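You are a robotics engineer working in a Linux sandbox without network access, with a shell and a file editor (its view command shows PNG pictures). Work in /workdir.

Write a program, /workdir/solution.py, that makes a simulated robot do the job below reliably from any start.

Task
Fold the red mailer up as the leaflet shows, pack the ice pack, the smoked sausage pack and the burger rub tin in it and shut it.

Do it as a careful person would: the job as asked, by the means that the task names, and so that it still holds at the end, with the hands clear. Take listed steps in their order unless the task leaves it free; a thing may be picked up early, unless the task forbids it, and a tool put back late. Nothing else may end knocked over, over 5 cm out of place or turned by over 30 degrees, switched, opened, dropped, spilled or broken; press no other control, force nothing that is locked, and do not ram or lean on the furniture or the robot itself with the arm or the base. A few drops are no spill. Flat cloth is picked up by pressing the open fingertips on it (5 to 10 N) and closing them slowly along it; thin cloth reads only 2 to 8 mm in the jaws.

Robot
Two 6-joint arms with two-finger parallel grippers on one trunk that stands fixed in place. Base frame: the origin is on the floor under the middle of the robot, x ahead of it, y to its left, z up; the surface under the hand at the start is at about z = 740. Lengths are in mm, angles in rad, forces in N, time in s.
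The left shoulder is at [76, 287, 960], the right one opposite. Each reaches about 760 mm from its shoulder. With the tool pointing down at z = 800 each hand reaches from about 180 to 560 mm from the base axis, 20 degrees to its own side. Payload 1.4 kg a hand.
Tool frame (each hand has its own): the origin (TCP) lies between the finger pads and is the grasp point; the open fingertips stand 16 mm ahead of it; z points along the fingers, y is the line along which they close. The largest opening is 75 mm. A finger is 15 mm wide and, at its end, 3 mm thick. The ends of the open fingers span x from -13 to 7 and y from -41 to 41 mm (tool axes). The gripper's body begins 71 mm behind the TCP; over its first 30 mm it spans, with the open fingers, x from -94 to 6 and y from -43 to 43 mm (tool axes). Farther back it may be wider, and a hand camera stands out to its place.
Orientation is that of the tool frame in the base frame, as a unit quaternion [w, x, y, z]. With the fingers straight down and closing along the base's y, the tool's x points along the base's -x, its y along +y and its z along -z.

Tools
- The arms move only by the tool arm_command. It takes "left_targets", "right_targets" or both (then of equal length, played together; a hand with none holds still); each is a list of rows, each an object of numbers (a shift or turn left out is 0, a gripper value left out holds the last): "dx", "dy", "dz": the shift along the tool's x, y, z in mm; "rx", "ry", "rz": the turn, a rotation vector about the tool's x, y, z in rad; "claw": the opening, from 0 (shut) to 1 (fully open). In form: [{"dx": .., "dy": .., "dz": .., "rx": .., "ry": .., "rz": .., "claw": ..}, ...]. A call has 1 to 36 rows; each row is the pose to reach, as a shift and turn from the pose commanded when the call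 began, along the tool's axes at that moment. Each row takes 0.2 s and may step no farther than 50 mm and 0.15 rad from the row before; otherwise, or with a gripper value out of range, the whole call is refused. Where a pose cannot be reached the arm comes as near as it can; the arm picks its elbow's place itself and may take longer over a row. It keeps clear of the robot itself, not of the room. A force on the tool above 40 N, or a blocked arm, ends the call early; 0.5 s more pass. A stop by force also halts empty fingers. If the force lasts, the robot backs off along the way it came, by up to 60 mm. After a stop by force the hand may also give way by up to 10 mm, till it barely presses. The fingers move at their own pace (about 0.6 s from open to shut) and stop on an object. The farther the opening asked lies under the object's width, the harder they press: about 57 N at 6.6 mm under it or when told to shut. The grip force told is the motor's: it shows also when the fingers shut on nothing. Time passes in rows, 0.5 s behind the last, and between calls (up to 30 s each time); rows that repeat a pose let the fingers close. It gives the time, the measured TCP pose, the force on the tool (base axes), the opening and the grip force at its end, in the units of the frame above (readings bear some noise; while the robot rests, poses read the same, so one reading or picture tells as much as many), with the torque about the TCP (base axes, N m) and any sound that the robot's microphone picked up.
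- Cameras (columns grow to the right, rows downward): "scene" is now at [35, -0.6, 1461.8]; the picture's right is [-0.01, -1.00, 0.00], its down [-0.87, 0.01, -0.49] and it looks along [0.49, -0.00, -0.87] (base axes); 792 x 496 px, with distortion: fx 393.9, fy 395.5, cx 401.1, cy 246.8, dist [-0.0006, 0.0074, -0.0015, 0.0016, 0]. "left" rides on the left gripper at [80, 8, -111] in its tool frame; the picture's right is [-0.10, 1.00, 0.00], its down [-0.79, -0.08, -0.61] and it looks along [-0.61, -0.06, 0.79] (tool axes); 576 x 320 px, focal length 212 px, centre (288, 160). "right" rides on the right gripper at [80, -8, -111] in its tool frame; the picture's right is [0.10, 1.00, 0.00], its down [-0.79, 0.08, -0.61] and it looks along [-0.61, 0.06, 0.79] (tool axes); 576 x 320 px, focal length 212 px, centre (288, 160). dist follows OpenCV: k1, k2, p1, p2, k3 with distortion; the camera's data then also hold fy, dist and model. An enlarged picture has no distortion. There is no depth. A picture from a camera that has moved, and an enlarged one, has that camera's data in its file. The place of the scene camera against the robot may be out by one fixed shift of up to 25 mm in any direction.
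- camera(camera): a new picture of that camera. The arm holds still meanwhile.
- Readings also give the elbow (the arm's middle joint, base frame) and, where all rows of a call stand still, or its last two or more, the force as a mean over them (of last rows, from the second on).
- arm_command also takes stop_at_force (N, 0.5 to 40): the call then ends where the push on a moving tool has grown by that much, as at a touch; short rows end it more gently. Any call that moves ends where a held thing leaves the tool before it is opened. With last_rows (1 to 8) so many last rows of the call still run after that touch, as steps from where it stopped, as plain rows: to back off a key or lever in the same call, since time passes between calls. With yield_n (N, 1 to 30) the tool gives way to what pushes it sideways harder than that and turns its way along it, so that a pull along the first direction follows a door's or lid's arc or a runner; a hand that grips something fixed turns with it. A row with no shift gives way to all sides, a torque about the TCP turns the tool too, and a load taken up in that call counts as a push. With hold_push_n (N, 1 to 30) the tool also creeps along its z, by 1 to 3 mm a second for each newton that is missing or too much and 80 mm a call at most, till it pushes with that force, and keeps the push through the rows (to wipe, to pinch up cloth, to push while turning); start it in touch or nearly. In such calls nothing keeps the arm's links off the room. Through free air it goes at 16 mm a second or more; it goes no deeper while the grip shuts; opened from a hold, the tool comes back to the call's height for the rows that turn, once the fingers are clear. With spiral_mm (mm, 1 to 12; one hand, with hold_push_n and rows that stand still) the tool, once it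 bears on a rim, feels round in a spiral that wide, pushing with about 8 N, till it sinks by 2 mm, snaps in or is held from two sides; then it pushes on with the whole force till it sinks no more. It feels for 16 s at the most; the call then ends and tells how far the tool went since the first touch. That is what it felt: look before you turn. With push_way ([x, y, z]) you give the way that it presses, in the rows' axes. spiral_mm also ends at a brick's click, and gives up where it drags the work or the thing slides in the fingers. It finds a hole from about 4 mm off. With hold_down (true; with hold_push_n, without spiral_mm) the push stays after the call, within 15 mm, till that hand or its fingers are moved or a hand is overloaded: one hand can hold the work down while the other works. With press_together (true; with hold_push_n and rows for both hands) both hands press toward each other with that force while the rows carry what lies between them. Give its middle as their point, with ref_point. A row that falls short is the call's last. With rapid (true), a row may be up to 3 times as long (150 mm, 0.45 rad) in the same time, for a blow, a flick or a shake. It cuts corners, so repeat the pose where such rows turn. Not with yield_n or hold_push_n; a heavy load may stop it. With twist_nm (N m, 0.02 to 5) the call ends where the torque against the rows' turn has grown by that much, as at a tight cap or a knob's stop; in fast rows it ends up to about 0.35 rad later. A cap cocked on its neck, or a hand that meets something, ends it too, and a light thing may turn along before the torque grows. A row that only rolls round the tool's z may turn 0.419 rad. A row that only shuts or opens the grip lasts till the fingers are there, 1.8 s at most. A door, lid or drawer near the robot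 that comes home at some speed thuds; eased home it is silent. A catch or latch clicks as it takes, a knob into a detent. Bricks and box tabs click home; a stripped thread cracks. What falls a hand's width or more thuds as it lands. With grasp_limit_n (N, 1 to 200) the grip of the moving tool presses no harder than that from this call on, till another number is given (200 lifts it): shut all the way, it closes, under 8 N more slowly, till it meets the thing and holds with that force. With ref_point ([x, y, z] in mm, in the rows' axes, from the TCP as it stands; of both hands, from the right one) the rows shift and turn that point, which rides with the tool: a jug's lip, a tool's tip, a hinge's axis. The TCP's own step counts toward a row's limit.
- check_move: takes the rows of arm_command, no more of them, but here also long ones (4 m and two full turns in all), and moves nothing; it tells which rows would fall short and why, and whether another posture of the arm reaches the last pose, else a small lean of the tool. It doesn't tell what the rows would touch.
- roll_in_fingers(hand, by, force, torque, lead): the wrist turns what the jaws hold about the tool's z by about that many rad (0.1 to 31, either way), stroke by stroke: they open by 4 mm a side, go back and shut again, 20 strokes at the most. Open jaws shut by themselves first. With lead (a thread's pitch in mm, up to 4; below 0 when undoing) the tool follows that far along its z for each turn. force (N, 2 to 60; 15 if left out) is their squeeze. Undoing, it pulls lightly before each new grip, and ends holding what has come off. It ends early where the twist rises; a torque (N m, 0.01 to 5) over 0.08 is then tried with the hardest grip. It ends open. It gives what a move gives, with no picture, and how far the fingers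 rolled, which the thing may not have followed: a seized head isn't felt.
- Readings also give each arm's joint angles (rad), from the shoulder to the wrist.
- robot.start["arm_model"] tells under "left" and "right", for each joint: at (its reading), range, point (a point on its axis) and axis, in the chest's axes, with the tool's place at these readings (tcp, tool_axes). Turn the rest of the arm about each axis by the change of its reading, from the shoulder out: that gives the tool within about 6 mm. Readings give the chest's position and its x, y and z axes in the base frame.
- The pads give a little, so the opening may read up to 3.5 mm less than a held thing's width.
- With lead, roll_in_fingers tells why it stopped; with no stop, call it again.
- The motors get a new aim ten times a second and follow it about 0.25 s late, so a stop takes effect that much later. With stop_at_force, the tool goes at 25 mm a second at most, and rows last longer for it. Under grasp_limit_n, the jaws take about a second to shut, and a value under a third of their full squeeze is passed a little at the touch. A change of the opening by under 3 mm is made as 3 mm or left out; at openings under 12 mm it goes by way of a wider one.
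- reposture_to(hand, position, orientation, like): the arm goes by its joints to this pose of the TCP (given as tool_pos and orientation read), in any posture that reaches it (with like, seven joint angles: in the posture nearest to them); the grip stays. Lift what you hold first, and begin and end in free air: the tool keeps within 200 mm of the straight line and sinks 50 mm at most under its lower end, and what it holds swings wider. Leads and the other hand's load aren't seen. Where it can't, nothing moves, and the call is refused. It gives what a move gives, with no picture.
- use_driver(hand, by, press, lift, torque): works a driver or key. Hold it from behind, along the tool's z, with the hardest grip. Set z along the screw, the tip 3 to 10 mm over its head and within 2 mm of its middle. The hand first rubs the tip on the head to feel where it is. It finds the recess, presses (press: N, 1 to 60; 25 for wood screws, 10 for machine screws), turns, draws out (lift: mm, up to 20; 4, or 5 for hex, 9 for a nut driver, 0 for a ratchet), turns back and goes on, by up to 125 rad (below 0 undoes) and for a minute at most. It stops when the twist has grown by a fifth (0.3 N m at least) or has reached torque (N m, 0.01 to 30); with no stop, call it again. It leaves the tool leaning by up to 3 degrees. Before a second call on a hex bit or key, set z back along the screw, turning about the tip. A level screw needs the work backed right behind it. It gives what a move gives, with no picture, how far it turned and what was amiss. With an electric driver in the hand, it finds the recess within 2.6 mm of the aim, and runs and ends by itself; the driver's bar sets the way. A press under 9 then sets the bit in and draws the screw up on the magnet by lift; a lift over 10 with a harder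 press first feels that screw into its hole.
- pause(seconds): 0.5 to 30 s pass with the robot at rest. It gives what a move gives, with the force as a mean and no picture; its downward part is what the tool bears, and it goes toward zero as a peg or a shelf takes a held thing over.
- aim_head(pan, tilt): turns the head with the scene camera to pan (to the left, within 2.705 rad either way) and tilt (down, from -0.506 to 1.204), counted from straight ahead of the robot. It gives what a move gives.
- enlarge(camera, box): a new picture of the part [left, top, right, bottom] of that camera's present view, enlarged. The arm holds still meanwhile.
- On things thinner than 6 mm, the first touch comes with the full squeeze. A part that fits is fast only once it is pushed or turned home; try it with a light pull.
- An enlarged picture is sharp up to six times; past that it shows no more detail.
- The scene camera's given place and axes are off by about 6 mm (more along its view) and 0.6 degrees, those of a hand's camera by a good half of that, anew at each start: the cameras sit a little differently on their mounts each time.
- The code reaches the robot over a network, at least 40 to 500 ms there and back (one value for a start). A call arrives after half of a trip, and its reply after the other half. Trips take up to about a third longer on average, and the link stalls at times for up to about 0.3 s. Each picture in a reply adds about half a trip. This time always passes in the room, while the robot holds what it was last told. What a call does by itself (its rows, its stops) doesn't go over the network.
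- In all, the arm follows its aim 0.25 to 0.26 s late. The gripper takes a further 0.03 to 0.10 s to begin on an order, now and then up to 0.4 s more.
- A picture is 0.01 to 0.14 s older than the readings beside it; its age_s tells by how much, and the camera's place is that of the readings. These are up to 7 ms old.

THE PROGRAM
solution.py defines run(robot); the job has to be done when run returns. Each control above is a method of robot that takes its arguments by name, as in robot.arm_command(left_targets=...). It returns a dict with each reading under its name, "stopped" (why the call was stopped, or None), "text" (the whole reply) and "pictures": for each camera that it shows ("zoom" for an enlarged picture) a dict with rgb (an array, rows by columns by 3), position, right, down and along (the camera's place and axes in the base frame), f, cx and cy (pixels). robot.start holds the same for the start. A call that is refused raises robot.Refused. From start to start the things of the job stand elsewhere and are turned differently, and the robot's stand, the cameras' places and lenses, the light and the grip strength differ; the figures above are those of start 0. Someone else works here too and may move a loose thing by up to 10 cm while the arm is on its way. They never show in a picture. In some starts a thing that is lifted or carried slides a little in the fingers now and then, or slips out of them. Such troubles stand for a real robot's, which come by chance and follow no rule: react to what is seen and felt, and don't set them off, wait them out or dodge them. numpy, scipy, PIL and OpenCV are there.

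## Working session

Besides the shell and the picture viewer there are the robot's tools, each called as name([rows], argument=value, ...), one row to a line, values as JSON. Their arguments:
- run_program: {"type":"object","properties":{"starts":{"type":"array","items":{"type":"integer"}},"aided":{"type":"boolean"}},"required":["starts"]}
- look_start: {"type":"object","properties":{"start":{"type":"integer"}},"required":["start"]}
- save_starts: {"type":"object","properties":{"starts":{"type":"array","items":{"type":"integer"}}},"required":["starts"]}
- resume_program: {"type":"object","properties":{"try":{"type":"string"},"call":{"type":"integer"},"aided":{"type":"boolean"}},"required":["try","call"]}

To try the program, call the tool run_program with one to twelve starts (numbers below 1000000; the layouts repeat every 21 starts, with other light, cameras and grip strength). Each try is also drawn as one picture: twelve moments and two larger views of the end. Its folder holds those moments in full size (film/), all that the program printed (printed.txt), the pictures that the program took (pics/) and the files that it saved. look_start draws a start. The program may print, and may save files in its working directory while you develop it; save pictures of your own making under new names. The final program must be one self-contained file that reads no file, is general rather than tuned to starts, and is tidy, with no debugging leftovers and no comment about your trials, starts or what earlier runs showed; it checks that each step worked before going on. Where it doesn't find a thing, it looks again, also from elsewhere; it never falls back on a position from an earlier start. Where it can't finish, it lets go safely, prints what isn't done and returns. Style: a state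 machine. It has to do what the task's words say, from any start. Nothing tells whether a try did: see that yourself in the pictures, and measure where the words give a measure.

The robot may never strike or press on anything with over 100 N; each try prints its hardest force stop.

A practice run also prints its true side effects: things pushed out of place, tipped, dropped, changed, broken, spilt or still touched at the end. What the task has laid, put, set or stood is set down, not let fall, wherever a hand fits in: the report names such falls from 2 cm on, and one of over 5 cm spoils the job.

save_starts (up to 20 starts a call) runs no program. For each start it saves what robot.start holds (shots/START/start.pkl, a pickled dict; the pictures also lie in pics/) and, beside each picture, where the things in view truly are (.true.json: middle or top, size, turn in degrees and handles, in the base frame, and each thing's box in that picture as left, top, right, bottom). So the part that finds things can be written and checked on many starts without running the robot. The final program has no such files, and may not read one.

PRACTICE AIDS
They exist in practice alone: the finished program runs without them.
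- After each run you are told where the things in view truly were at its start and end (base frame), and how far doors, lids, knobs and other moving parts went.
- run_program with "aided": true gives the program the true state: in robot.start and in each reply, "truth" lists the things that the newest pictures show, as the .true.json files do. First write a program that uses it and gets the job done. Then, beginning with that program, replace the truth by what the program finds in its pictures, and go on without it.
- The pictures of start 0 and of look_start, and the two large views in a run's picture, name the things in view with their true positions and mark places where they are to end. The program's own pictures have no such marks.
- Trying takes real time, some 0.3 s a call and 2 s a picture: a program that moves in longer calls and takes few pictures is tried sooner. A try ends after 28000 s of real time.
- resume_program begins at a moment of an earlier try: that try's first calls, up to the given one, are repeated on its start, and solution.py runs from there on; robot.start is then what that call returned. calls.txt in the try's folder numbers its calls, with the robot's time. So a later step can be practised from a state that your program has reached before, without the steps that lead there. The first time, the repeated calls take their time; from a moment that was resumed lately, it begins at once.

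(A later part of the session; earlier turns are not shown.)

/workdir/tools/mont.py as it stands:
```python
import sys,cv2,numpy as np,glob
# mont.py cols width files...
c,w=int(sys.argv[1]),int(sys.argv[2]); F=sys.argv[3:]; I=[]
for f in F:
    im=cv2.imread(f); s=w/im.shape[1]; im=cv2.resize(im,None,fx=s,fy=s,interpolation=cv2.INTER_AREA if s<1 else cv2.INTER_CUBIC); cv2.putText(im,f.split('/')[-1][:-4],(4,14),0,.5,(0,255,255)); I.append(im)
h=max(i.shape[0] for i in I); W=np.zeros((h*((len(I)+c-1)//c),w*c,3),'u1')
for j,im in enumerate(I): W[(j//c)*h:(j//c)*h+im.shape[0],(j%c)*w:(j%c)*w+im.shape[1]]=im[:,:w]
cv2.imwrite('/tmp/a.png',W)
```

```bash
cd /workdir && cat dev/h2.py dev/stages.py dev/e3.py dev/dry2.py tools/mk2.sh tools/last.sh; cat src/c_view.py
```

```text
import json, pickle, time, traceback, base64, zlib, sys
np.set_printoptions(precision=1, suppress=True, linewidth=220)
LOG = open('log.txt', 'w')
def say(*a): print(*a, file=LOG, flush=True)
TN={'front':'front wall','back':'back wall','lid':'lid','tuck':'tuck flap'}
for _h in HANDS: TN.update({_h+' front ear':_h+' front ear',_h+' back ear':_h+' back ear',_h+' outer':_h+' outer wall',_h+' top':_h+' wall top',_h+' inner':_h+' inner wall',_h+' wing':_h+' lid wing'})
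def short(n): return ''.join(w[0].upper() for w in n.split()[:-1])+n.split()[-1]
class Spy:
    def __init__(s, robot):
        s._r = robot; s.start = robot.start; s.Refused = robot.Refused; s.T = {}; s.n = 0; s.clock = 0; s.new={}; s.said={}; s.note(robot.start)
    def note(s, r):
        if r.get('truth'): s.new = {t['name'].replace('red mailer ', ''): t for t in r['truth']}; s.T.update(s.new)
        s.clock = r.get('clock', s.clock)
    def __getattr__(s, name):
        f = getattr(s._r, name)
        def g(**k):
            s.n += 1; r = f(**k); s.note(r)
            if r.get('stopped'): say('  STOP', s.n, r['stopped'])
            extra = [l for l in r['text'].split('\n') if 'sound' in l or 'heard' in l or 'of reach' in l]
            if extra: say('  TEXT', s.n, extra)
            return r
        return g
    def angles(s): return {k:s.T[t]['now'] for k,t in TN.items() if t in s.T}
    def box(s): m=s.T['red mailer']; return Pose([*m['centre'][:2],740],rz(m['yaw']+90))
    def changes(s):
        if 'red mailer' not in s.T: return ''
        m=s.T['red mailer']; now={short(k):round(v) for k,v in s.angles().items()}; out=[]
            if abs(v-s.said.get(k,0))>=2: out.append('%s=%d'%(k,v)); s.said[k]=v
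        p=np.array([*m['centre'],m['yaw']+90,m.get('tilt') or 0])
        if np.abs(p-s.said.get('@',0)).max()>=1.5: out.append('@%d,%d,%d,%d t%d'%tuple(p)); s.said['@']=p
        return ' '.join(out)
def save(name, view): cv2.imwrite(name + '.jpg', view.rgb[..., ::-1], [cv2.IMWRITE_JPEG_QUALITY, 92])
def plain(o,seen=None):
    if isinstance(o,dict): return {k:plain(v) for k,v in o.items() if k not in('robot','pictures','truth') and not (k in('body','mailer') and 'mirror' in o)}
    if isinstance(o,(list,tuple)): return type(o)(plain(v) for v in o)
    if isinstance(o,View): return {'__c':'View',**plain(dict(o.__dict__,rgb=np.zeros_like(o.rgb) if o.rgb is not None else None))}
    if type(o).__name__ in globals() and hasattr(o,'__dict__'): return {'__c':type(o).__name__,**plain(o.__dict__)}
    return o
def unplain(o):
    if isinstance(o,dict):
        d={k:unplain(v) for k,v in o.items() if k!='__c'}
        if '__c' not in o: return d
        c=globals()[o['__c']]; r=c.__new__(c); r.__dict__.update(d); return r
    if isinstance(o,(list,tuple)): return type(o)(unplain(v) for v in o)
    return o
def fmt(v): return ','.join('%.0f'%a for a in v)
def hand_note(s,tag,at=TIP):
    b=s.body; M=s.mirror; g=M@s.mailer.pose.inv()(s.aimed()(M@at)); p=s.place(at)
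    say(b.robot.n,s.name[0],tag,'at',fmt(p),'err',fmt(p-g),'F',fmt(M@s.mailer.pose.R.T@b.reading[s.name+'_wrist_force']),'w%.0f/%.0f'%(s.width(),b.reading[s.name+'_grasp_force']),'|',b.robot.changes())
Hand.note=hand_note
def true_look(s,hand=None,*a,**k):
    r=s.robot; m=s.mailer
    v=s.body.scene(m.pose([[-150,-260,0],[-150,260,0],[200,260,0],[200,-260,0],[70,0,270]])); save('%03d_scene'%r.n,v); n=r.n
    m.angles.update(r.angles()); true=s.off*r.box()
    pickle.dump((plain(v.pose),v.f,v.centre,plain(true),m.angles,r.T['red mailer'],{h:(plain(s.body.pose(h)),s.body.width(h)) for h in HANDS}),open('%03d_scene.pkl'%n,'wb'))
    if abs(r.T['red mailer'].get('tilt') or 0)<4: m.pose=true
    say(n,'look',r.changes())
Job.look=true_look
def quick(s):
    b=s.body
    b.move(45,left=s.left.parking,right=s.right.parking)
    b.robot.aim_head(pan=0.,tilt=1.08)
    v=b.scene(); box,sc=search_blank(v)
    v=b.scene(box(EDGE_POINTS)); cam,cov,cnt=fit_blank(v,box)
    turn=logm(cam.R@v.pose.R.T)[2]; fix=Pose(v.pose.p*[1,1,0],rz(-np.degrees(turn)))*Pose(-cam.p*[1,1,0],np.eye(3))
    box,cam=fix*box,fix*cam
    b.head_shift=cam.p-v.pose.p; b.head_turn=v.pose.R.T@cam.R; b.whole.pose=cam
    for h in HANDS:
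        b.arm[h].terms=np.array(TERMS[h]); b.goal[h].pose=b.arm[h].true_pose(b.posture[h],b.command[h])
    s.mailer.pose=box; s.off=box*s.robot.box().inv()
Job.quick=quick
def run(robot):
    try:
        if RESUME:
            d=pickle.loads(zlib.decompress(base64.b64decode(RESUME))); j=unplain(d['x']); j.robot=j.body.robot=Spy(robot); j.robot.n=d['n']; j.robot.T=d['T']; j.robot.changes()
            for h in (j.left,j.right): h.body,h.mailer=j.body,j.mailer
            j.body.__dict__.setdefault('clicks',0)
        else: j=Job(Spy(robot)); j.stage=0
        while j.stage<len(STAGES):
            name,*a=STAGES[j.stage].split(); getattr(j,name)(*[getattr(j,h) for h in a]); j.stage+=1
            pickle.dump({'x':plain(j),'n':j.robot.n,'T':j.robot.T},open('ck%d.pk'%j.stage,'wb')); say('==',name,'ck',j.stage,'call',j.robot.n,'t',j.robot.clock)
    except Exception: say([l.strip()[-40:] for l in traceback.format_exc().split('\n') if 'line' in l][1:4],traceback.format_exc().split('\n')[-2][:400])
STAGES='quick,lift_front,grip_front,carry,crease_back,first_ear,raise_back,second_ear,lift_side right,change_hands,left_ears,lift_side left,clamp,flatten_wing right,raise_side right,roll_side right,lock_side right,unclamp left,raise_side left,roll_side left,lock_side left'.split(',')
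def park(h): return Pose([230,SIDE[h]*470,1000],rz(-SIDE[h]*20)@DOWN)
def tool(p,R,at=(0,0,16)): return Pose(np.asarray(p,float)-R@np.asarray(at,float),R)
def survey(b,n=8,seed=0):
    b.move(45,left=park('left'),right=park('right'))
    b.robot.aim_head(pan=0.,tilt=1.08)
    v=b.scene(); box,sc=search_blank(v)
    v=b.scene(box(EDGE_POINTS)); cam,cov,cnt=fit_blank(v,box); say('blank',box.p,box.yaw(),sc,cnt,cam.p-v.pose.p)
    turn=logm(cam.R@v.pose.R.T)[2]; fix=Pose(v.pose.p*[1,1,0],rz(-np.degrees(turn)))*Pose(-cam.p*[1,1,0],np.eye(3))
    box,cam=fix*box,fix*cam
    b.head_shift=cam.p-v.pose.p; b.head_turn=v.pose.R.T@cam.R; b.whole.pose=cam
    rng=np.random.default_rng(seed)
    for h in HANDS:
        s=SIDE[h]; arm=b.arm[h]; views=[]
        for k in range(n):
            while 1:
                p=box([rng.uniform(-90,120),s*rng.uniform(-40,190),rng.uniform(60,130)])
                R=ry(rng.uniform(-35,20))@rx(rng.uniform(-35,35))@rz(-s*rng.uniform(-30,130))@DOWN
                q,e=arm.ik(Pose(p,R))
                if e<1 and (q>arm.limits[:,0]+.2).all() and (q<arm.limits[:,1]-.2).all() and q[2]>.5 and arm.chain(q)[2][:,1].max()<420+(s<0)*500: break
            b.move(45,rest=1,**{h:Pose(p,R)}); v=b.hand_view(h); cam,cov,cnt=fit_blank(v,box)
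            say(h,cnt,cam.minus(v.pose)*[1,1,1,57,57,57])
            views.append(v)
            if cnt>50:
                arm.sightings.append((b.joints(h),b.read(h),v.mount,cam,cov)); b.recalibrate(h)
        tips=find_fingertips(views,v.mount); say('tips',tips-v.at(v.mount).project(FINGERTIPS),'model',v.at(arm.true_mount(v.mount)).project(FINGERTIPS)-v.at(v.mount).project(FINGERTIPS))
        arm.tip_sightings.append((View(None,v.f,v.centre,None),v.mount,FINGERTIPS,tips)); b.recalibrate(h)
        say(h,np.degrees(arm.terms[:16]),arm.terms[16:19],np.degrees(arm.terms[19:22]),arm.terms[22:])
        b.move(45,**{h:[Pose(b.goal[h].pose.p*[1,1,0]+[0,0,930],b.goal[h].pose.R),park(h)]})
    return box
# offline dry run: python3 dev/dry2.py "x y yaw" first last [extra files]
import sys,pickle,glob,os
os.chdir('/tmp'); W='/workdir/'
for f in sorted(glob.glob(W+'src/*.py'))+[W+'dev/h2.py',W+'dev/stages.py',W+'dev/coll.py',W+'dev/chk.py']+[W+a for a in sys.argv[4:]]: exec(compile(open(f).read(),f[9:],'exec'))
RAD=np.array([45,45,45,40,30,14,12,15,8,7,8,5,5.])
START=pickle.load(open(W+'shots/5/start.pkl','rb'))
class Dummy:
    n=0;clock=0;T={};start=START
    def __getattr__(s,k): return lambda **a: None
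_B=Body
class Body(_B):
    def __init__(s,r):
        _B.__init__(s,r); s.worst={}; s.rows=0; s.calls=0
    def pose(s,h): return s.goal[h].pose if hasattr(s,'goal') else _B.pose(s,h)
    def joints(s,h): return s.posture[h] if hasattr(s,'goal') else _B.joints(s,h)
    def width(s,h): return s.goal[h].width if hasattr(s,'goal') else 75
    def note(s,k,v,info):
        if v<s.worst.get(k,(1e9,))[0]: s.worst[k]=(v,info)
    def send(s,rows,o):
        n=len(next(iter(rows.values()))); s.rows+=n; s.calls+=1; s.reading=dict(s.reading,text='heard: click',stopped=None)
        for i in range(n):
            for h,r in rows.items(): s.command[h],s.posture[h],s.goal[h]=r[i]
            C={h:caps(s.arm[h],s.posture[h],s.goal[h].width/75) for h in HANDS}
            d=segdist(C['left'],C['right'])-RAD[:,None]-RAD; k=d.argmin(); s.note('arms',d.min(),NAMES[k//13]+'/'+NAMES[k%13])
            for h in rows:
                a,q=s.arm[h],s.posture[h]; lim=a.limits.copy(); lim[2,0]=np.radians(25)
                m=np.degrees(np.minimum(q-lim[:,0],lim[:,1]-q)); s.note('joint',m.min(),h[0]+str(m.argmin()+1))
                P=C[h][2:,0,None]+(C[h][2:,1]-C[h][2:,0])[:,None]*np.linspace(0,1,5)[:,None]
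                d=np.hypot(np.maximum(P[...,0]-165,0),np.maximum(np.abs(P[...,2]-833)-36,0)).min(1)-RAD[2:]; s.note('body',d.min(),h[0]+NAMES[2+d.argmin()])
                G=caps(a,a.ik(s.goal[h].pose,q,False)[0],s.goal[h].width/75); d=G[:9,:,2].min(1)-RAD[:9]-740; s.note('table',d.min(),h[0]+NAMES[d.argmin()])
                y=s.goal[h].width/2+24; d=s.goal[h].pose(np.array([[a_,b_*y,c_] for a_,c_ in((6,-60),(-95,-55),(-55,-35)) for b_ in(1,-1)]))[:,2].min()-740; s.note('table',d,h[0]+'knuckle')
                if WATCH:
                    s.note('armlid',arm_clear(a,q,J.mailer.pose,J.mailer.angles),h[0])
                    for nme,(d,part) in clear(J.mailer.pose.inv()*s.goal[h].pose,s.goal[h].width,J.mailer.angles).items():
                        if nme!='table' and any(w in nme for w in WATCH): s.note(short(nme),d,h[0]+part)
        return True
WATCH=os.environ.get('WATCH','').split(',') if os.environ.get('WATCH') else []
def rep(tag):
    b=J.body; lim={'arms':30,'body':10,'joint':6,'table':15}
    t=' '.join('%s=%d(%s)%s'%(k,v,i,'!!' if v<lim.get(k,0) else '') for k,(v,i) in b.worst.items() if v<lim.get(k,0)+12)
    if t: print('  ',tag,t)
    b.worst={}
Hand.note=lambda s,tag,*a: rep(s.name[0]+' '+tag)
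Job.look=lambda s,*a,**k: rep('look')
AFTER={'lift_front':{'front':22},'grip_front':{'front':70},'crease_back':{'back':24,'front':88},'raise_back':{'back':58,'right wing':18},'first_ear':{'right front ear':86},'second_ear':{'right back ear':86,'back':57},'clamp':{'back':90},'left_ears':{'left back ear':86,'left front ear':86}}
for h in HANDS: AFTER['lift_side '+h]={h+' inner':22}; AFTER['raise_side '+h]={h+' inner':50,h+' outer':53}; AFTER['lock_side '+h]={h+' inner':95,h+' outer':90,h+' top':85}; AFTER['fold_wing '+h]={h+' wing':86}
AFTER['flatten_wing right']={'right wing':0}; AFTER['fold_tuck']={'tuck':66}
for pose in sys.argv[1].split(','):
    bx,by,ba=map(float,pose.split()); J=Job(Dummy()); J.mailer.pose=Pose([bx,by,740],rz(ba)); J.body.move(45,left=J.left.parking,right=J.right.parking); J.body.worst={}; print('box',pose)
    for i,st in enumerate(STAGES[:int(sys.argv[3])]):
        if i>=int(sys.argv[2]):
            name,*a=st.split(); r0=J.body.rows
            try: getattr(J,name)(*[getattr(J,h) for h in a]); rep('end'); print(i,st,J.body.rows-r0)
            except OutOfReach as e: print('  FAIL',st,e,[l.strip()[-40:] for l in traceback.format_exc().split('\n') if 'src/' in l][:2]); break
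        J.mailer.angles.update(AFTER.get(st,{}))
#!/bin/bash
# mk2.sh [-r RUN STAGE] "stage,stage,..." files...
cd /workdir; R="RESUME=None"
if [ "$1" = -r ]; then R=$(python3 -c "
import glob,base64,zlib,pickle,sys
f=glob.glob('runs/%03d_*/ck$3.pk'%$2)[0]; d=open(f,'rb').read(); print(f,'call',pickle.loads(d)['n'],file=sys.stderr); print('RESUME=',repr(base64.b64encode(zlib.compress(d))))"); shift 3; fi
N=$1; shift
(cat $(ls src/*.py | LC_ALL=C sort) dev/h2.py dev/stages.py "$@"; echo "STAGES=STAGES[:$N]"; echo "$R") > solution.py; python3 -m py_compile solution.py
#!/bin/bash
cd /workdir; d=$(ls -d runs/* | tail -1); cat $d/log.txt; python3 tools/mont.py ${1:-4} ${2:-440} $d/[0-9]*.jpg


# ---------------------------------------------------------------- pictures

class View:
    """An undistorted picture with the pose of its camera."""

    def __init__(self, rgb, f, centre, pose):
        self.rgb, self.f, self.centre, self.pose = rgb, np.asarray(f, float), np.asarray(centre, float), pose

    @classmethod
    def of(cls, picture):
        rgb, f = picture["rgb"], (picture["f"], picture.get("fy", picture["f"]))
        centre = (picture["cx"], picture["cy"])
        if picture.get("dist") is not None:
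            K = np.array([[f[0], 0, centre[0] - 0.5], [0, f[1], centre[1] - 0.5], [0, 0, 1]])
            rgb = cv2.undistort(rgb, K, np.asarray(picture["dist"], float))
        axes = np.array([picture["right"], picture["down"], picture["along"]]).T
        return cls(rgb, f, centre, Pose(picture["position"], Rotation.from_matrix(axes).as_matrix()))

    def at(self, pose):
        return View(self.rgb, self.f, self.centre, pose)

    def depth(self, points):
        return (points - self.pose.p) @ self.pose.R[:, 2]

    def project(self, points):
        local = (points - self.pose.p) @ self.pose.R
        return local[..., :2] / np.maximum(local[..., 2:], 1.0) * self.f + self.centre - 0.5

    def on_plane(self, pixels, z):
        flat = (np.asarray(pixels, float) + 0.5 - self.centre) / self.f
        rays = np.concatenate([flat, np.ones_like(flat[..., :1])], -1) @ self.pose.R.T
        return self.pose.p + rays * (z - self.pose.p[2]) / rays[..., 2:]

    def top_view(self, xs, ys, z):
        """The picture as it lies on a level plane: rows along x, columns along y."""
        X, Y = np.meshgrid(xs, ys, indexing="ij")
        points = np.stack([X, Y, np.full(X.shape, z)], -1)
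        pixels = self.project(points).astype("f4")
        pixels[self.depth(points) < 10] = -10
        return cv2.remap(self.rgb, pixels[..., 0], pixels[..., 1], cv2.INTER_LINEAR)


def redness(rgb):
    rgb = rgb.astype("f4")
    return (rgb[..., 0] - rgb[..., 1]) / (rgb[..., 0] + rgb[..., 1] + 20)


def sample(image, pixels):
    return map_coordinates(image, [pixels[..., 1], pixels[..., 0]], order=1, cval=np.nan)


# ---------------------------------------------------------------- the flat blank
# Mailer frame: origin in the middle of the floor, on the table; x to the lid, y to the left.

HALF_OUTLINE = [
    (325.7, 0), (325.7, 70), (324, 78.4), (319.3, 85.6), (312.1, 90.4), (303.7, 92.1), (264.5, 92.1),
    (264.5, 97.5), (256.6, 97.5), (236.8, 155.8), (192, 155.8), (174, 145.5), (159.5, 134.3), (146, 120),
    (139.5, 107.5), (137.8, 97.5), (134.9, 97.5), (134.9, 105), (132.7, 105), (130, 142), (116.7, 167.2),
    (74.5, 167.2), (70, 163), (70, 107), (67.9, 107), (67.9, 176.9), (63.5, 176.9), (60.4, 248.8),
    (-60.4, 248.8), (-63.5, 176.9), (-67.9, 176.9), (-67.9, 107), (-70, 107), (-70, 163), (-74.5, 167.2),
    (-116.7, 167.2), (-130, 142), (-132.7, 105), (-134.1, 105), (-134.1, 11), (-127, 8), (-123.5, 0)]
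OUTLINE = np.array(HALF_OUTLINE + [(x, -y) for x, y in HALF_OUTLINE[-2:0:-1]], float)


def outline_samples():
    """Points along the blank's free edges, and the way out of the card at each."""
    points, normals = [], []
    for a, b in zip(OUTLINE, np.roll(OUTLINE, -1, 0)):
        length = np.linalg.norm(b - a)
        if length < 7:
            continue
        along = (b - a) / length
        for t in np.linspace(2.5, length - 2.5, int(length / 5)):
            x, y = a + along * t
            in_slit = (64 < abs(x) < 72 and 100 < abs(y) < 168) or (130 < x < 141 and abs(y) < 115)
            on_tab = abs(y) > 248 and 20 < abs(x) < 51
            if not (in_slit or on_tab):
                points.append((x, y, CARD))
                normals.append((along[1], -along[0], 0))
    return np.array(points), np.array(normals)


EDGE_POINTS, EDGE_NORMALS = outline_samples()


def fit_blank(view, blank, reaches=(24, 16, 10, 5, 3, 3)):
    """Move the camera until the flat blank's outline lies on the picture's.

    Gives the camera's pose, its covariance and the number of edge points that agree."""
    points, normals = blank(EDGE_POINTS), EDGE_NORMALS @ blank.R.T
    smooth = gaussian_filter(view.rgb.astype("f4"), (0.6, 0.6, 0))
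    red, light = smooth[..., 0] - smooth[..., 1], smooth.max(2)
    level = max(np.percentile(red, 97), 20.0)
    pose, rows = view.pose, np.arange(len(points))
    for reach in reaches:
        now = view.at(pose)
        pixels = now.project(points)
        along = now.project(points + 0.5 * np.cross([0, 0, 1], normals)) - pixels
        across = along[:, ::-1] * [1, -1] / (np.linalg.norm(along, axis=1)[:, None] + 1e-9)
        across *= np.sign(((now.project(points + 0.5 * normals) - pixels) * across).sum(1))[:, None]
        steps = np.arange(-reach - 3, reach + 3.01, 0.5)
        line = pixels[:, None] + across[:, None] * steps[None, :, None]
        r, bright = sample(red, line), sample(light, line)
        drop = np.nan_to_num(r[:, :-2] - r[:, 2:])
        k = 5 + drop[:, 5:-6].argmax(1)
        good = ((now.depth(points) > 20) & (drop[rows, k] > 0.1 * level) & (r[rows, k - 4] > 0.4 * level)
                & (r[rows, k + 7] < 0.2 * level) & (bright[rows, k + 7] > 0.42 * bright[rows, k - 4]))
        if good.sum() < 20:
            return view.pose, None, 0
        a, b, c = drop[rows, k - 1], drop[rows, k], drop[rows, k + 1]
        peak = np.clip(0.25 * (a - c) / np.minimum(a - 2 * b + c, -1e-6), -0.5, 0.5)
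        found = (pixels + across * (steps[k + 1] + peak)[:, None])[good]
        for _ in range(3):
            def misses(x):
                return ((view.at(pose.moved(x)).project(points[good]) - found) * across[good]).sum(1)
            miss, J = misses(np.zeros(6)), slopes(misses, np.zeros(6), [0.1] * 3 + [1e-3] * 3)
            weight = 1 / (1 + (miss / max(0.5, reach / 4)) ** 2)
            A = J.T @ (J * weight[:, None]) + np.diag([1e-2] * 3 + [1e2] * 3)
            pose = pose.moved(-np.linalg.solve(A, J.T @ (weight * miss)))
    return pose, np.linalg.inv(A), int((np.abs(miss) < 0.7).sum())


def search_blank(view):
    """The flat blank's rough pose, found anywhere on the table, and how well it matches (0 to 1)."""
    cell = 5.0
    xs, ys = np.arange(-150, 1000, cell), np.arange(-750, 750, cell)
    top = view.top_view(xs, ys, TABLE + CARD)
    red = redness(top)
    known = top.max(2) > 0.3 * np.median(top.max(2)[red > 0.25]) if (red > 0.25).any() else red > 1
    score = np.where(red > 0.25, 1.0, np.where(known & (red < 0), -1.0, 0.0)).astype("f4")
    best = (-np.inf, None)
    for yaw in range(-180, 180, 3):
        corners = (OUTLINE @ rz(yaw)[:2, :2].T / cell + 72)[:, ::-1]
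        mask = cv2.fillPoly(np.zeros((145, 145), "u1"), [np.round(corners * 8).astype("i4")], 1, shift=3)
        rim = cv2.dilate(mask, np.ones((7, 7), "u1")) - mask
        match = cv2.matchTemplate(score, mask.astype("f4") - rim, cv2.TM_CCORR) / (mask.sum() + rim.sum())
        i, j = np.unravel_index(match.argmax(), match.shape)
        if match[i, j] > best[0]:
            best = (match[i, j], Pose([xs[i + 72], ys[j + 72], TABLE], rz(yaw)))
    return best[1], best[0]


FINGERTIPS = np.array([[6, -39.7, 16], [6, 39.7, 16]])


def find_fingertips(views, mount):
    """Pixels of the two open fingertips, from pictures of one hand's camera with the blank behind them."""
    light = np.mean([v.rgb.max(2) for v in views], 0)
    pixels = []
    for u, v in np.round(views[0].at(mount).project(FINGERTIPS)).astype(int):
        patch = light[v - 16:v + 22, u - 18:u + 19]
        dark, back = np.percentile(patch, 4), np.median(patch[:6])
        finger = np.clip((back - patch) / max(back - dark, 1.0), 0, 1)
        finger[finger < 0.35] = 0
        width = finger.sum(1)
        narrow = np.flatnonzero(width < 1.5)
        if back - dark < 25 or not len(narrow) or narrow[-1] > len(width) - 8:
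            return None
        row = narrow[-1] + 1
        top = row - (width[row] - 1.5) / (width[row] - width[row - 1])
        column = (finger[row:row + 3] * np.arange(37)).sum() / finger[row:row + 3].sum()
        pixels.append((u - 18 + column, v - 16 + top))
    return np.array(pixels)
```

resume_program(try="runs/045_start5", call=104, aided=true)

```text
start 5: the program ran to its end; ended at 430 s after 239 calls; force stops 0; side effects: order box right side is still touched; order box right inner is still touched; order box right roll is still touched; picture: runs/047_start5/film.png
truly, at the start (base frame, mm): red mailer middle [392.0, 21.0, 741.0], turned -81.0 degrees; ice pack middle [523.0, -243.0, 749.0], turned 84.0 degrees; red mailer inside top [396.0, 22.0, 743.0], turned -81.0 degrees; smoked sausage pack middle [309.0, 390.0, 749.0], turned 0.0 degrees; burger rub tin middle [394.0, -354.0, 749.0], turned -58.0 degrees; red mailer right front ear middle [317.0, -128.0, 741.0], turned to -0.0 degrees (shut 90.0, open 0.0); red mailer right wall top middle [422.0, -156.0, 741.0], turned to 0.0 degrees (shut 90.0, open 0.0); red mailer right inner wall middle [428.0, -192.0, 741.0], turned to 0.0 degrees (shut 90.0, open 0.0); red mailer right outer wall middle [416.0, -119.0, 741.0], turned to 0.0 degrees (shut 90.0, open 0.0); red mailer left front ear middle [272.0, 138.0, 741.0], turned to -0.0 degrees (shut 90.0, open 0.0); red mailer left outer wall middle [369.0, 162.0, 741.0], turned to 0.0 degrees (shut 90.0, open 0.0); red mailer left wall top middle [363.0, 199.0, 741.0], turned to 0.0 degrees (shut 90.0, open 0.0); red mailer right back ear middle [513.0, -96.0, 741.0], turned to 0.0 degrees (shut 90.0, open 0.0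); red mailer front wall middle [293.0, 5.0, 741.0], turned to 0.0 degrees (shut 90.0, open 0.0); red mailer left inner wall middle [357.0, 235.0, 741.0], turned to 0.0 degrees (shut 90.0, open 0.0); red mailer left back ear middle [468.0, 171.0, 741.0], turned to 0.0 degrees (shut 90.0, open 0.0)
truly, at the end (base frame, mm): red mailer middle [382.0, 20.0, 741.0], turned -87.0 degrees; ice pack middle [526.0, -243.0, 749.0], turned 82.0 degrees; red mailer inside top [386.0, 20.0, 743.0], turned -87.0 degrees; smoked sausage pack middle [309.0, 390.0, 749.0], turned 0.0 degrees; burger rub tin middle [394.0, -354.0, 749.0], turned -58.0 degrees; red mailer right back ear middle [423.0, -83.0, 774.0], turned to 89.6 degrees (shut 90.0, open 0.0); red mailer right outer wall middle [388.0, -88.0, 776.0], turned to 89.9 degrees (shut 90.0, open 0.0); red mailer right inner wall middle [387.0, -81.0, 778.0], turned to 109.7 degrees (shut 90.0, open 0.0); red mailer right wall top middle [388.0, -85.0, 811.0], turned to 69.4 degrees (shut 90.0, open 0.0); red mailer right front ear middle [352.0, -87.0, 774.0], turned to 89.6 degrees (shut 90.0, open 0.0); red mailer back wall middle [447.0, 24.0, 776.0], turned to 91.0 degrees (shut 90.0, open 0.0); red mailer right lid wing middle [455.0, -98.0, 876.0], turned to -2.5 degrees (shut 90.0, open 0.0); red mailer left front ear middle [339.0, 128.0, 774.0], turned to 80.3 degrees (shut 90.0, open 0.0); red mailer left inner wall middle [369.0, 234.0, 753.0], turned to 20.7 degrees (shut 90.0, open 0.0); red mailer left lid wing middle [440.0, 146.0, 876.0], turned to 0.2 degrees (shut 90.0, open 0.0); red mailer left wall top middle [371.0, 200.0, 742.0], turned to -0.3 degrees (shut 90.0, open 0.0)
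truly, parts that move: red mailer right front ear turns from 90 (shut) to 0 (open) degrees: -0 at the start, -0 to 160.6 on the way, 89.6 at the end; red mailer right wall top turns from 90 (shut) to 0 (open) degrees: 0 at the start, -0.6 to 69.5 on the way, 69.4 at the end; red mailer right inner wall turns from 90 (shut) to 0 (open) degrees: 0 at the start, 0 to 140.6 on the way, 109.7 at the end; red mailer right outer wall turns from 90 (shut) to 0 (open) degrees: 0 at the start, -0.1 to 90.5 on the way, 89.9 at the end; red mailer left front ear turns from 90 (shut) to 0 (open) degrees: -0 at the start, -0 to 172 on the way, 80.3 at the end; red mailer left outer wall turns from 90 (shut) to 0 (open) degrees: 0 at the start, 0 to 1.2 on the way, 0.2 at the end; red mailer left wall top turns from 90 (shut) to 0 (open) degrees: 0 at the start, -0.3 to 1.7 on the way, -0.3 at the end; red mailer right back ear turns from 90 (shut) to 0 (open) degrees: 0 at the start, 0 to 152.3 on the way, 89.6 at the end
```

```bash
cd /workdir && tools/last.sh 5 360
```

```text
108 r sweep 90 lag -2.1 f 1.6 at -27,109,34 err -3,-2,2 F 3,1,-1 w0/44 | RFear=85
110 r sweep 159 lag -3.4 f 1.7 at -50,69,31 err -4,1,-1 F 4,-0,-2 w0/43 | RFear=160
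112 r ear at -50,69,31 err -5,1,-1 F 1,0,-0 w0/43 | 
115 look RFear=93
== first_ear ck 6 call 115 t 148.6
119 r under at 185,119,27 err 1,11,-6 F 9,3,-4 w0/43 | @378,16,742,-1 t0
121 r sweep 60 lag 3.1 f 3.0 at 120,90,86 err 0,14,-6 F 8,4,-2 w0/43 | front=92 back=53 Rwing=35 @382,21,745,2 t3
123 r sweep 90 lag -2.8 f 4.4 at 65,88,95 err -3,12,-11 F 6,4,-0 w0/43 | back=87 lid=3 Rwing=16 @377,19,746,0 t4
125 r sweep 108 lag -14.5 f 4.5 at 23,80,92 err -12,4,-10 F 5,-0,-1 w0/43 | back=113 @375,17,745,-1 t3
127 r swept at 28,79,92 err -13,4,-10 F 3,0,0 w0/43 | front=90 @375,17,742,-1 t1
128 look 
133 look back=58 lid=1
== raise_back ck 7 call 133 t 170.2
137 r sweep 90 lag -0.5 f 1.6 at 50,106,48 err -1,-1,-2 F 1,2,-2 w0/43 | back=60 RBear=87
139 r sweep 159 lag -0.2 f 2.1 at 74,70,38 err 3,3,2 F 1,1,-2 w0/43 | back=44 RBear=152
141 r ear at 77,75,38 err 3,3,2 F -1,1,3 w0/43 | 
144 look RBear=88
== second_ear ck 8 call 144 t 185.3
152 r shut at -14,182,2 err -2,1,-1 F 1,1,10 w65/7 | front=88
158 r top at -14,178,2 err 1,-4,0 F -1,6,16 w62/10 | RBear=91 Rtop=2 Rinner=44
163 look RBear=88 Rtop=0 Rinner=20
== lift_side ck 9 call 163 t 209.3
171 r holds at -70,51,43 err -4,2,-3 F -3,5,16 w3/56 | 
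180 look front=90
== change_hands ck 10 call 180 t 231.0
184 l sweep 90 lag -1.1 f 1.6 at 61,106,49 err -1,-1,-3 F 2,2,-1 w0/42 | back=48 LBear=86
186 l sweep 159 lag -0.9 f 1.8 at 82,70,33 err 3,3,-1 F -2,1,0 w0/42 | back=44 LBear=160
188 l ear at 84,75,33 err 2,3,-1 F 0,1,2 w0/42 | 
194 l sweep 90 lag -0.7 f 1.6 at -29,110,33 err -5,-1,1 F -3,3,0 w0/42 | LFear=83 LBear=92
196 l sweep 159 lag -6.3 f 2.0 at -53,70,31 err -8,2,-1 F 7,-0,-3 w0/42 | LFear=172
198 l ear at -54,70,31 err -8,2,-1 F 2,1,-1 w0/42 | 
201 look LFear=100
== left_ears ck 11 call 201 t 263.2
209 l shut at -12,180,2 err 0,1,-1 F -1,1,9 w68/7 | 
215 l top at -13,178,-0 err -1,-2,-2 F -0,5,16 w61/7 | Ltop=2 Linner=44
220 look Ltop=0 Linner=21
== lift_side ck 12 call 220 t 286.8
230 l palm at 18,109,3 err -2,4,-1 F 1,0,16 w29/2 | LFear=103
237 look front=92
241 r behind at 257,69,109 err 0,-1,4 F -4,2,1 w0/43 | 
243 r sweep 80 lag -0.2 f 1.2 at 104,67,206 err -1,-1,-4 F 5,1,0 w0/43 | back=80
245 r sweep 93 lag -3.6 f 1.3 at 53,68,209 err -3,0,-4 F -5,0,-0 w0/44 | back=92 lid=3
247 l clamped at 19,110,2 err -2,5,-2 F 1,2,16 w2/56 | lid=5 LFear=88 LBear=87 @378,18,742,2 t0
250 look lid=1
== clamp ck 13 call 250 t 323.5
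254 r flat at 84,143,145 err -2,3,0 F -2,1,0 w0/43 | lid=-8 Rwing=-18
257 look Rwing=-2
== flatten_wing ck 14 call 257 t 336.5
267 r jam at -8,227,15 err -1,-0,1 F -3,-1,2 w26/0 | 
269 r grab at -7,204,46 err 1,-0,1 F -0,0,-1 w2/29 | Router=2 Rtop=11 Rinner=47 @380,19,741,3 t0
271 r bent at -8,173,53 err -0,1,-1 F 1,-1,1 w2/29 | Rinner=85
273 r sweep 45 lag 3.0 f 1.4 at -11,140,94 err 1,2,-2 F -0,4,-2 w2/29 | Router=44 Rtop=6 Rinner=66
275 r sweep 75 lag -2.7 f 3.0 at -11,103,115 err 1,-2,1 F -2,6,0 w2/30 | Router=77 Rtop=1 Rinner=37
277 r sweep 88 lag 0.4 f 3.0 at -11,90,116 err 1,0,0 F -1,3,0 w2/29 | RBear=90 Router=87 Rinner=30
279 r swung at -6,88,120 err 1,0,0 F -0,4,0 w2/29 | Rtop=-1
288 look RBear=88 Router=47 Rtop=1 Rinner=47
== raise_side ck 15 call 288 t 372.4
292 r roll at 12,99,104 err 0,-1,-1 F -0,2,-0 w75/0 | Router=74 Rtop=3 Rinner=59
294 r roll at 9,76,95 err -3,-1,-2 F -1,0,1 w75/0 | Router=84 Rtop=5 Rinner=68
296 r roll at 8,71,79 err -4,4,-4 F 0,0,3 w75/0 | Rtop=8 Rinner=85
298 r roll at 8,72,66 err -4,6,-2 F -1,0,4 w75/0 | Rtop=10 Rinner=100
300 r roll at 13,72,61 err 1,3,6 F 1,-3,5 w75/0 | RBear=90 Rinner=105
302 r roll at 21,70,58 err 9,-4,13 F -0,-1,5 w75/0 | Rinner=107
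304 r squeeze at 32,89,49 err 12,-14,17 F -0,-0,3 w52/1 | Rtop=8 Rinner=113
306 r squeeze at 33,93,42 err 13,-11,20 F -2,1,7 w39/6 | RFear=90 Router=87 Rtop=3 Rinner=130
  STOP 308 stopped in row 3 (right hand): the held thing left the tool; the commanded pose is now the measured one
310 r squeeze at 34,95,35 err -1,-0,-1 F 1,-1,-1 w27/4 | Router=90 Rtop=11 Rinner=140 @382,19,742,3 t1
312 r squeeze at 34,98,34 err -1,2,-1 F 2,0,1 w19/10 | Rtop=30 Rinner=133
314 r squeeze at 34,100,34 err -2,4,-1 F 1,-0,-0 w15/10 | Rtop=40 Rinner=129
316 r squeeze at 33,101,34 err -2,5,-2 F 0,2,1 w11/14 | Rtop=48 Rinner=126
== roll_side ck 16 call 316 t 402.9
318 r press at 34,103,27 err 10,-2,17 F -2,2,9 w11/5 | Rtop=54 Rinner=123
  STOP 320 stopped in row 4 (right hand): the held thing left the tool; the commanded pose is now the measured one
322 r press at 34,102,19 err -2,-0,-1 F -0,0,0 w10/2 | Rtop=58 Rinner=121
324 r press at 28,105,12 err 4,1,6 F 0,-1,23 w10/1 | Rtop=62 Rinner=117
326 r press at 25,106,7 err 1,2,1 F 0,-1,26 w10/1 | Rtop=68 Rinner=111
328 r press at 25,107,6 err 1,2,0 F 2,-1,29 w10/1 | 
330 r press at 24,107,6 err 0,2,0 F 3,-3,32 w10/1 | Rtop=70
333 look 
== lock_side ck 17 call 333 t 420.5
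342 look LFear=80
== unclamp ck 18 call 342 t 429.3
['e "solution.py", line 933, in raise_side', 'File "solution.py", line 722, in grab', 'File "solution.py", line 649, in move'] <run_path>.OutOfReach: left hand would fall short: row 5 (row 5: the arm would meet the robot's body; short by 6.0 mm and 0.035 rad; no clear posture reaches the last pose from here; it does with the tool turned by [-0.157, 0.087, -0.192] rad about the base axes)
```

View /tmp/a.png

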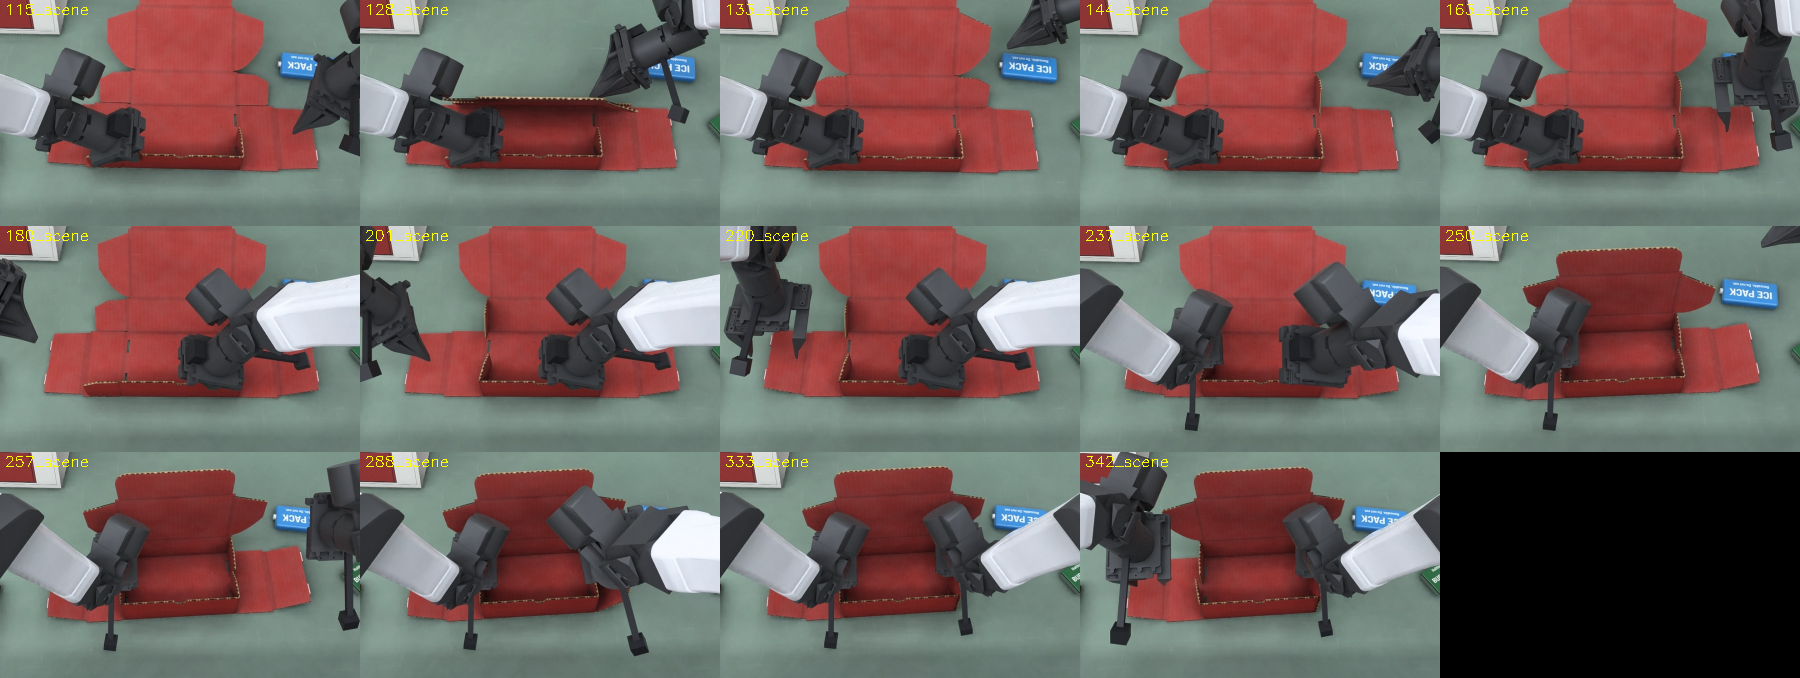

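```bash
cd /workdir && tail -22 runs/043*/log.txt | cut -c1-170; echo; tail -28 runs/045*/log.txt | cut -c1-170
```

```text
279 roll tip [ 10.4 114.3  50.7] goal [ 10. 113.  50.] F [-0.5  2.3  0.4] w 48/0 | Fwall=89 LFear=88 LIwall=90 LOwall=79 LWtop=32 RFear=-1 @387,28,4
281 roll tip [ 10.8 113.5  51.3] goal [ 10. 113.  50.] F [-1.1  2.1  0.2] w 48/0 | Fwall=89 LFear=89 LIwall=95 LOwall=83 LWtop=33 RFear=-1 @387,28,4
283 low tip [13.8 95.3 30.8] goal [ 10.  104.7  25. ] F [-0.2 -1.7  0.8] w 48/1 | Fwall=89 LFear=89 LIwall=111 LOwall=87 LWtop=35 RFear=-1 @387,28,4
285 squeeze tip [13.8 95.4 30.3] goal [ 10.  104.7  25. ] F [ 0.4 -0.9  1.4] w 30/0 | Fwall=89 LFear=89 LIwall=117 LOwall=88 LWtop=37 RFear=-1 @387,29,5
287 squeeze tip [12.6 99.3 28.5] goal [ 10.  104.7  25. ] F [-1.6 -0.1  1.4] w 20/0 | Fwall=89 LFear=89 LIwall=124 LOwall=90 LWtop=41 RFear=-1 @386,28,5
  STOP 289 stopped in row 2 (left hand): the held thing left the tool; the commanded pose is now the measured one
289 squeeze tip [ 12.2 101.4  28. ] goal [ 12.2 101.4  28. ] F [ 0.5  0.8 -0.2] w 13/6 | Fwall=89 LFear=90 LIwall=126 LOwall=90 LWtop=47 RFear=-1 @386,28,5
291 squeeze tip [ 12.2 101.9  28. ] goal [ 12.2 101.4  28. ] F [ 1.2  0.1 -0.4] w 11/6 | Fwall=89 LFear=90 LIwall=124 LOwall=90 LWtop=52 RFear=-1 @386,28,5
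== checkpoint 10 call 291 t 385.9
294 tilt tip [18.1 99.9 23.1] goal [ 25.  104.7  25. ] F [-2.2 -1.3  1.9] w 10/3 | Fwall=89 LFear=90 LIwall=122 LOwall=90 LWtop=55 RFear=-1 @392,26,3
296 press tip [20.8 99.2 20.6] goal [ 25.  104.7  17. ] F [-3.1  1.   4.8] w 10/3 | Fwall=89 LFear=90 LIwall=121 LOwall=90 LWtop=56 RFear=-1 @393,25,3
298 press tip [23.5 99.3 17.3] goal [ 25.  104.7  12. ] F [-1.9 -0.7  5.2] w 10/3 | Fwall=89 LFear=90 LIwall=121 LOwall=90 LWtop=56 RFear=-1 @393,25,3
300 press tip [24.2 99.4 14.6] goal [ 25.  104.7   8. ] F [-1.4  0.8  7.9] w 10/2 | Fwall=89 LFear=90 LIwall=120 LOwall=90 LWtop=58 RFear=-1 @393,25,3
  STOP 302 stopped in row 1 (left hand): the held thing left the tool; the commanded pose is now the measured one
302 press tip [24.2 98.9 15.1] goal [24.2 98.9 15.1] F [-0.7  0.7  0.5] w 10/2 | Fwall=89 LFear=90 LIwall=120 LOwall=90 LWtop=58 RFear=-1 @393,25,3
304 press tip [ 24.7 102.6  11.8] goal [ 25.  104.7   5. ] F [-5.9 -0.9 24.3] w 10/0 | Fwall=88 LFear=89 LIwall=105 LOwall=89 LWtop=74 RFear=-1 @393,25,3
  TEXT 306 ['heard: click, click']
306 press tip [ 20.7 106.9   5.7] goal [ 25.  104.7   5. ] F [-4.7  0.4 31.7] w 10/1 | Fwall=88 LFear=89 LIwall=98 LOwall=89 LWtop=81 RFear=-1 @394,25,3
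307 press tip [ 20.7 106.9   5.7] goal [ 25.  104.7   5. ] F [-4.7  0.4 31.7] w 10/1 | Fwall=88 LFear=89 LIwall=98 LOwall=89 LWtop=81 RFear=-1 @394,25,3
309 open tip [28.9 99.6 16.5] goal [ 29.5 104.7  19. ] F [-0.8 -0.8 -1. ] w 45/0 | Fwall=88 LFear=89 LIwall=95 LOwall=89 LWtop=84 RFear=-1 @394,26,3
312 see Fwall=88 LFear=89 LIwall=95 LOwall=89 LWtop=84 RFear=-1 @394,26,3
== checkpoint 11 call 312 t 406.3

357 l bent at 18,154,87 err 32,-20,39 F -1,2,1 w0/30 | @375,21,744,2 t1
359 l sweep 45 lag -47.2 f 1.4 at 18,122,144 err 32,-17,50 F 2,-4,-1 w0/30 | 
361 l sweep 75 lag -28.7 f 0.9 at 15,90,163 err 29,-16,50 F -3,3,0 w0/30 | 
363 l sweep 88 lag -18.4 f 1.0 at 15,74,166 err 29,-17,52 F -4,4,-1 w0/30 | 
365 l swung at 15,74,166 err 29,-17,52 F -1,1,-0 w0/30 | 
374 look Rwing=130
== raise_side ck 18 call 374 t 451.3
378 l roll at 39,84,157 err 24,-16,51 F 1,0,-2 w75/0 | 
380 l roll at 38,61,147 err 23,-16,50 F -1,2,0 w75/0 | 
382 l roll at 37,57,127 err 22,-11,43 F -0,1,1 w75/0 | @373,20,743,2 t1
384 l roll at 41,57,113 err 26,-8,44 F -0,-1,1 w75/0 | 
386 l roll at 43,64,96 err 28,-5,41 F -1,0,0 w75/0 | 
388 l roll at 47,72,87 err 32,-2,42 F 0,-0,1 w75/0 | 
390 l squeeze at 63,85,91 err 41,-17,57 F -1,1,0 w49/0 | 
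392 l squeeze at 63,83,85 err 41,-20,57 F 1,-0,0 w36/0 | 
394 l squeeze at 64,83,83 err 42,-22,57 F 0,-0,0 w25/0 | 
396 l squeeze at 64,83,83 err 42,-22,57 F -1,-0,1 w17/0 | 
398 l squeeze at 63,83,83 err 41,-22,57 F -1,0,1 w13/0 | 
400 l squeeze at 63,83,83 err 41,-22,57 F -1,0,2 w9/0 | 
== roll_side ck 19 call 400 t 481.2
402 l press at 62,83,70 err 37,-22,53 F -2,1,1 w9/0 | 
404 l press at 61,83,64 err 36,-22,52 F -3,-0,2 w9/0 | 
406 l press at 62,85,58 err 37,-20,50 F -3,0,2 w9/0 | @374,20,741,2 t0
408 l press at 63,85,57 err 38,-20,51 F -3,1,7 w9/0 | 
410 l press at 36,102,14 err 11,-3,9 F 0,-1,0 w9/0 | back=85 LBear=65
412 l press at 35,104,12 err 10,-1,7 F 3,-1,5 w9/0 | LFear=85 LBear=60
415 look LBear=64
== lock_side ck 20 call 415 t 494.9
```

```bash
cd /workdir && ls start0/pics runs/047_start5 runs/047_start5/pics | head -70; python3 -c "
import json
d=json.load(open('shots/5/pics/000_scene.true.json')) if 0 else None
import glob
f=glob.glob('shots/5/**/*scene*.true.json',recursive=True); print(f)
for t in json.load(open(f[0])) if isinstance(json.load(open(f[0])),list) else json.load(open(f[0]))['things']:
    if 'right' in t['name'] or 'mailer' not in t['name'] or t['name']=='red mailer': print(t)
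" | cut -c1-330
```

```text
runs/047_start5:
115_scene.jpg
115_scene.pkl
128_scene.jpg
128_scene.pkl
133_scene.jpg
133_scene.pkl
144_scene.jpg
144_scene.pkl
163_scene.jpg
163_scene.pkl
180_scene.jpg
180_scene.pkl
201_scene.jpg
201_scene.pkl
220_scene.jpg
220_scene.pkl
237_scene.jpg
237_scene.pkl
250_scene.jpg
250_scene.pkl
257_scene.jpg
257_scene.pkl
288_scene.jpg
288_scene.pkl
333_scene.jpg
333_scene.pkl
342_scene.jpg
342_scene.pkl
calls.txt
ck10.pk
ck11.pk
ck12.pk
ck13.pk
ck14.pk
ck15.pk
ck16.pk
ck17.pk
ck18.pk
ck6.pk
ck7.pk
ck8.pk
ck9.pk
film
film.png
log.txt
pics
printed.txt
solution.py

runs/047_start5/pics:
127_zoom.json
127_zoom.png
140_zoom.json
140_zoom.png
155_zoom.json
155_zoom.png
160_zoom.json
160_zoom.png
173_zoom.json
173_zoom.png
194_zoom.json
194_zoom.png
213_zoom.json
213_zoom.png
236_zoom.json
236_zoom.png
256_zoom.json
256_zoom.png
274_zoom.json
['shots/5/pics/000_scene.true.json']
{'name': 'red mailer', 'centre': [392.0, 21.0, 741.0], 'size': [216.0, 133.0, 3.0], 'yaw': -81.0, 'tilt': 0, 'foot_top_z': [740.0, 743.0], 'box': [386, 236, 473, 285]}
{'name': 'ice pack', 'centre': [523.0, -243.0, 749.0], 'size': [115.0, 55.0, 18.0], 'yaw': 84.0, 'tilt': 0, 'foot_top_z': [740.0, 758.0], 'box': [509, 216, 554, 243]}
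{'name': 'smoked sausage pack', 'centre': [309.0, 390.0, 749.0], 'size': [145.0, 45.0, 18.0], 'yaw': 0.0, 'tilt': 0, 'foot_top_z': [740.0, 758.0], 'box': [261, 240, 297, 296]}
{'name': 'burger rub tin', 'centre': [394.0, -354.0, 749.0], 'size': [85.0, 54.0, 18.0], 'yaw': -58.0, 'tilt': 0, 'foot_top_z': [740.0, 758.0], 'box': [558, 267, 602, 295]}
{'name': 'red mailer right front ear', 'centre': [317.0, -128.0, 741.0], 'handles': [[325.0, -152.0, 741.0]], 'moves': 'turns', 'axis': [-0.99, -0.16, 0.0], 'pivot': [310.0, -99.0, 741.0], 'now': -0.0, 'shut_open': [90.0, 0.0], 'box': [472, 285, 500, 309]}
{'name': 'red mailer right wall top', 'centre': [422.0, -156.0, 741.0], 'moves': 'turns', 'axis': [-0.99, -0.16, 0.0], 'pivot': [421.0, -153.0, 741.0], 'now': 0.0, 'shut_open': [90.0, 0.0], 'box': [492, 237, 503, 282]}
{'name': 'red mailer right inner wall', 'centre': [428.0, -192.0, 741.0], 'handles': [[432.0, -218.0, 741.0]], 'moves': 'turns', 'axis': [-0.99, -0.16, 0.0], 'pivot': [423.0, -159.0, 741.0], 'now': 0.0, 'shut_open': [90.0, 0.0], 'box': [495, 237, 529, 282]}
{'name': 'red mailer right outer wall', 'centre': [416.0, -119.0, 741.0], 'moves': 'turns', 'axis': [-0.99, -0.16, 0.0], 'pivot': [410.0, -86.0, 741.0], 'now': 0.0, 'shut_open': [90.0, 0.0], 'box': [468, 236, 500, 284]}
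{'name': 'red mailer right back ear', 'centre': [513.0, -96.0, 741.0], 'handles': [[513.0, -120.0, 741.0]], 'moves': 'turns', 'axis': [-0.99, -0.16, 0.0], 'pivot': [510.0, -66.0, 741.0], 'now': 0.0, 'shut_open': [90.0, 0.0], 'box': [464, 216, 488, 236]}
```

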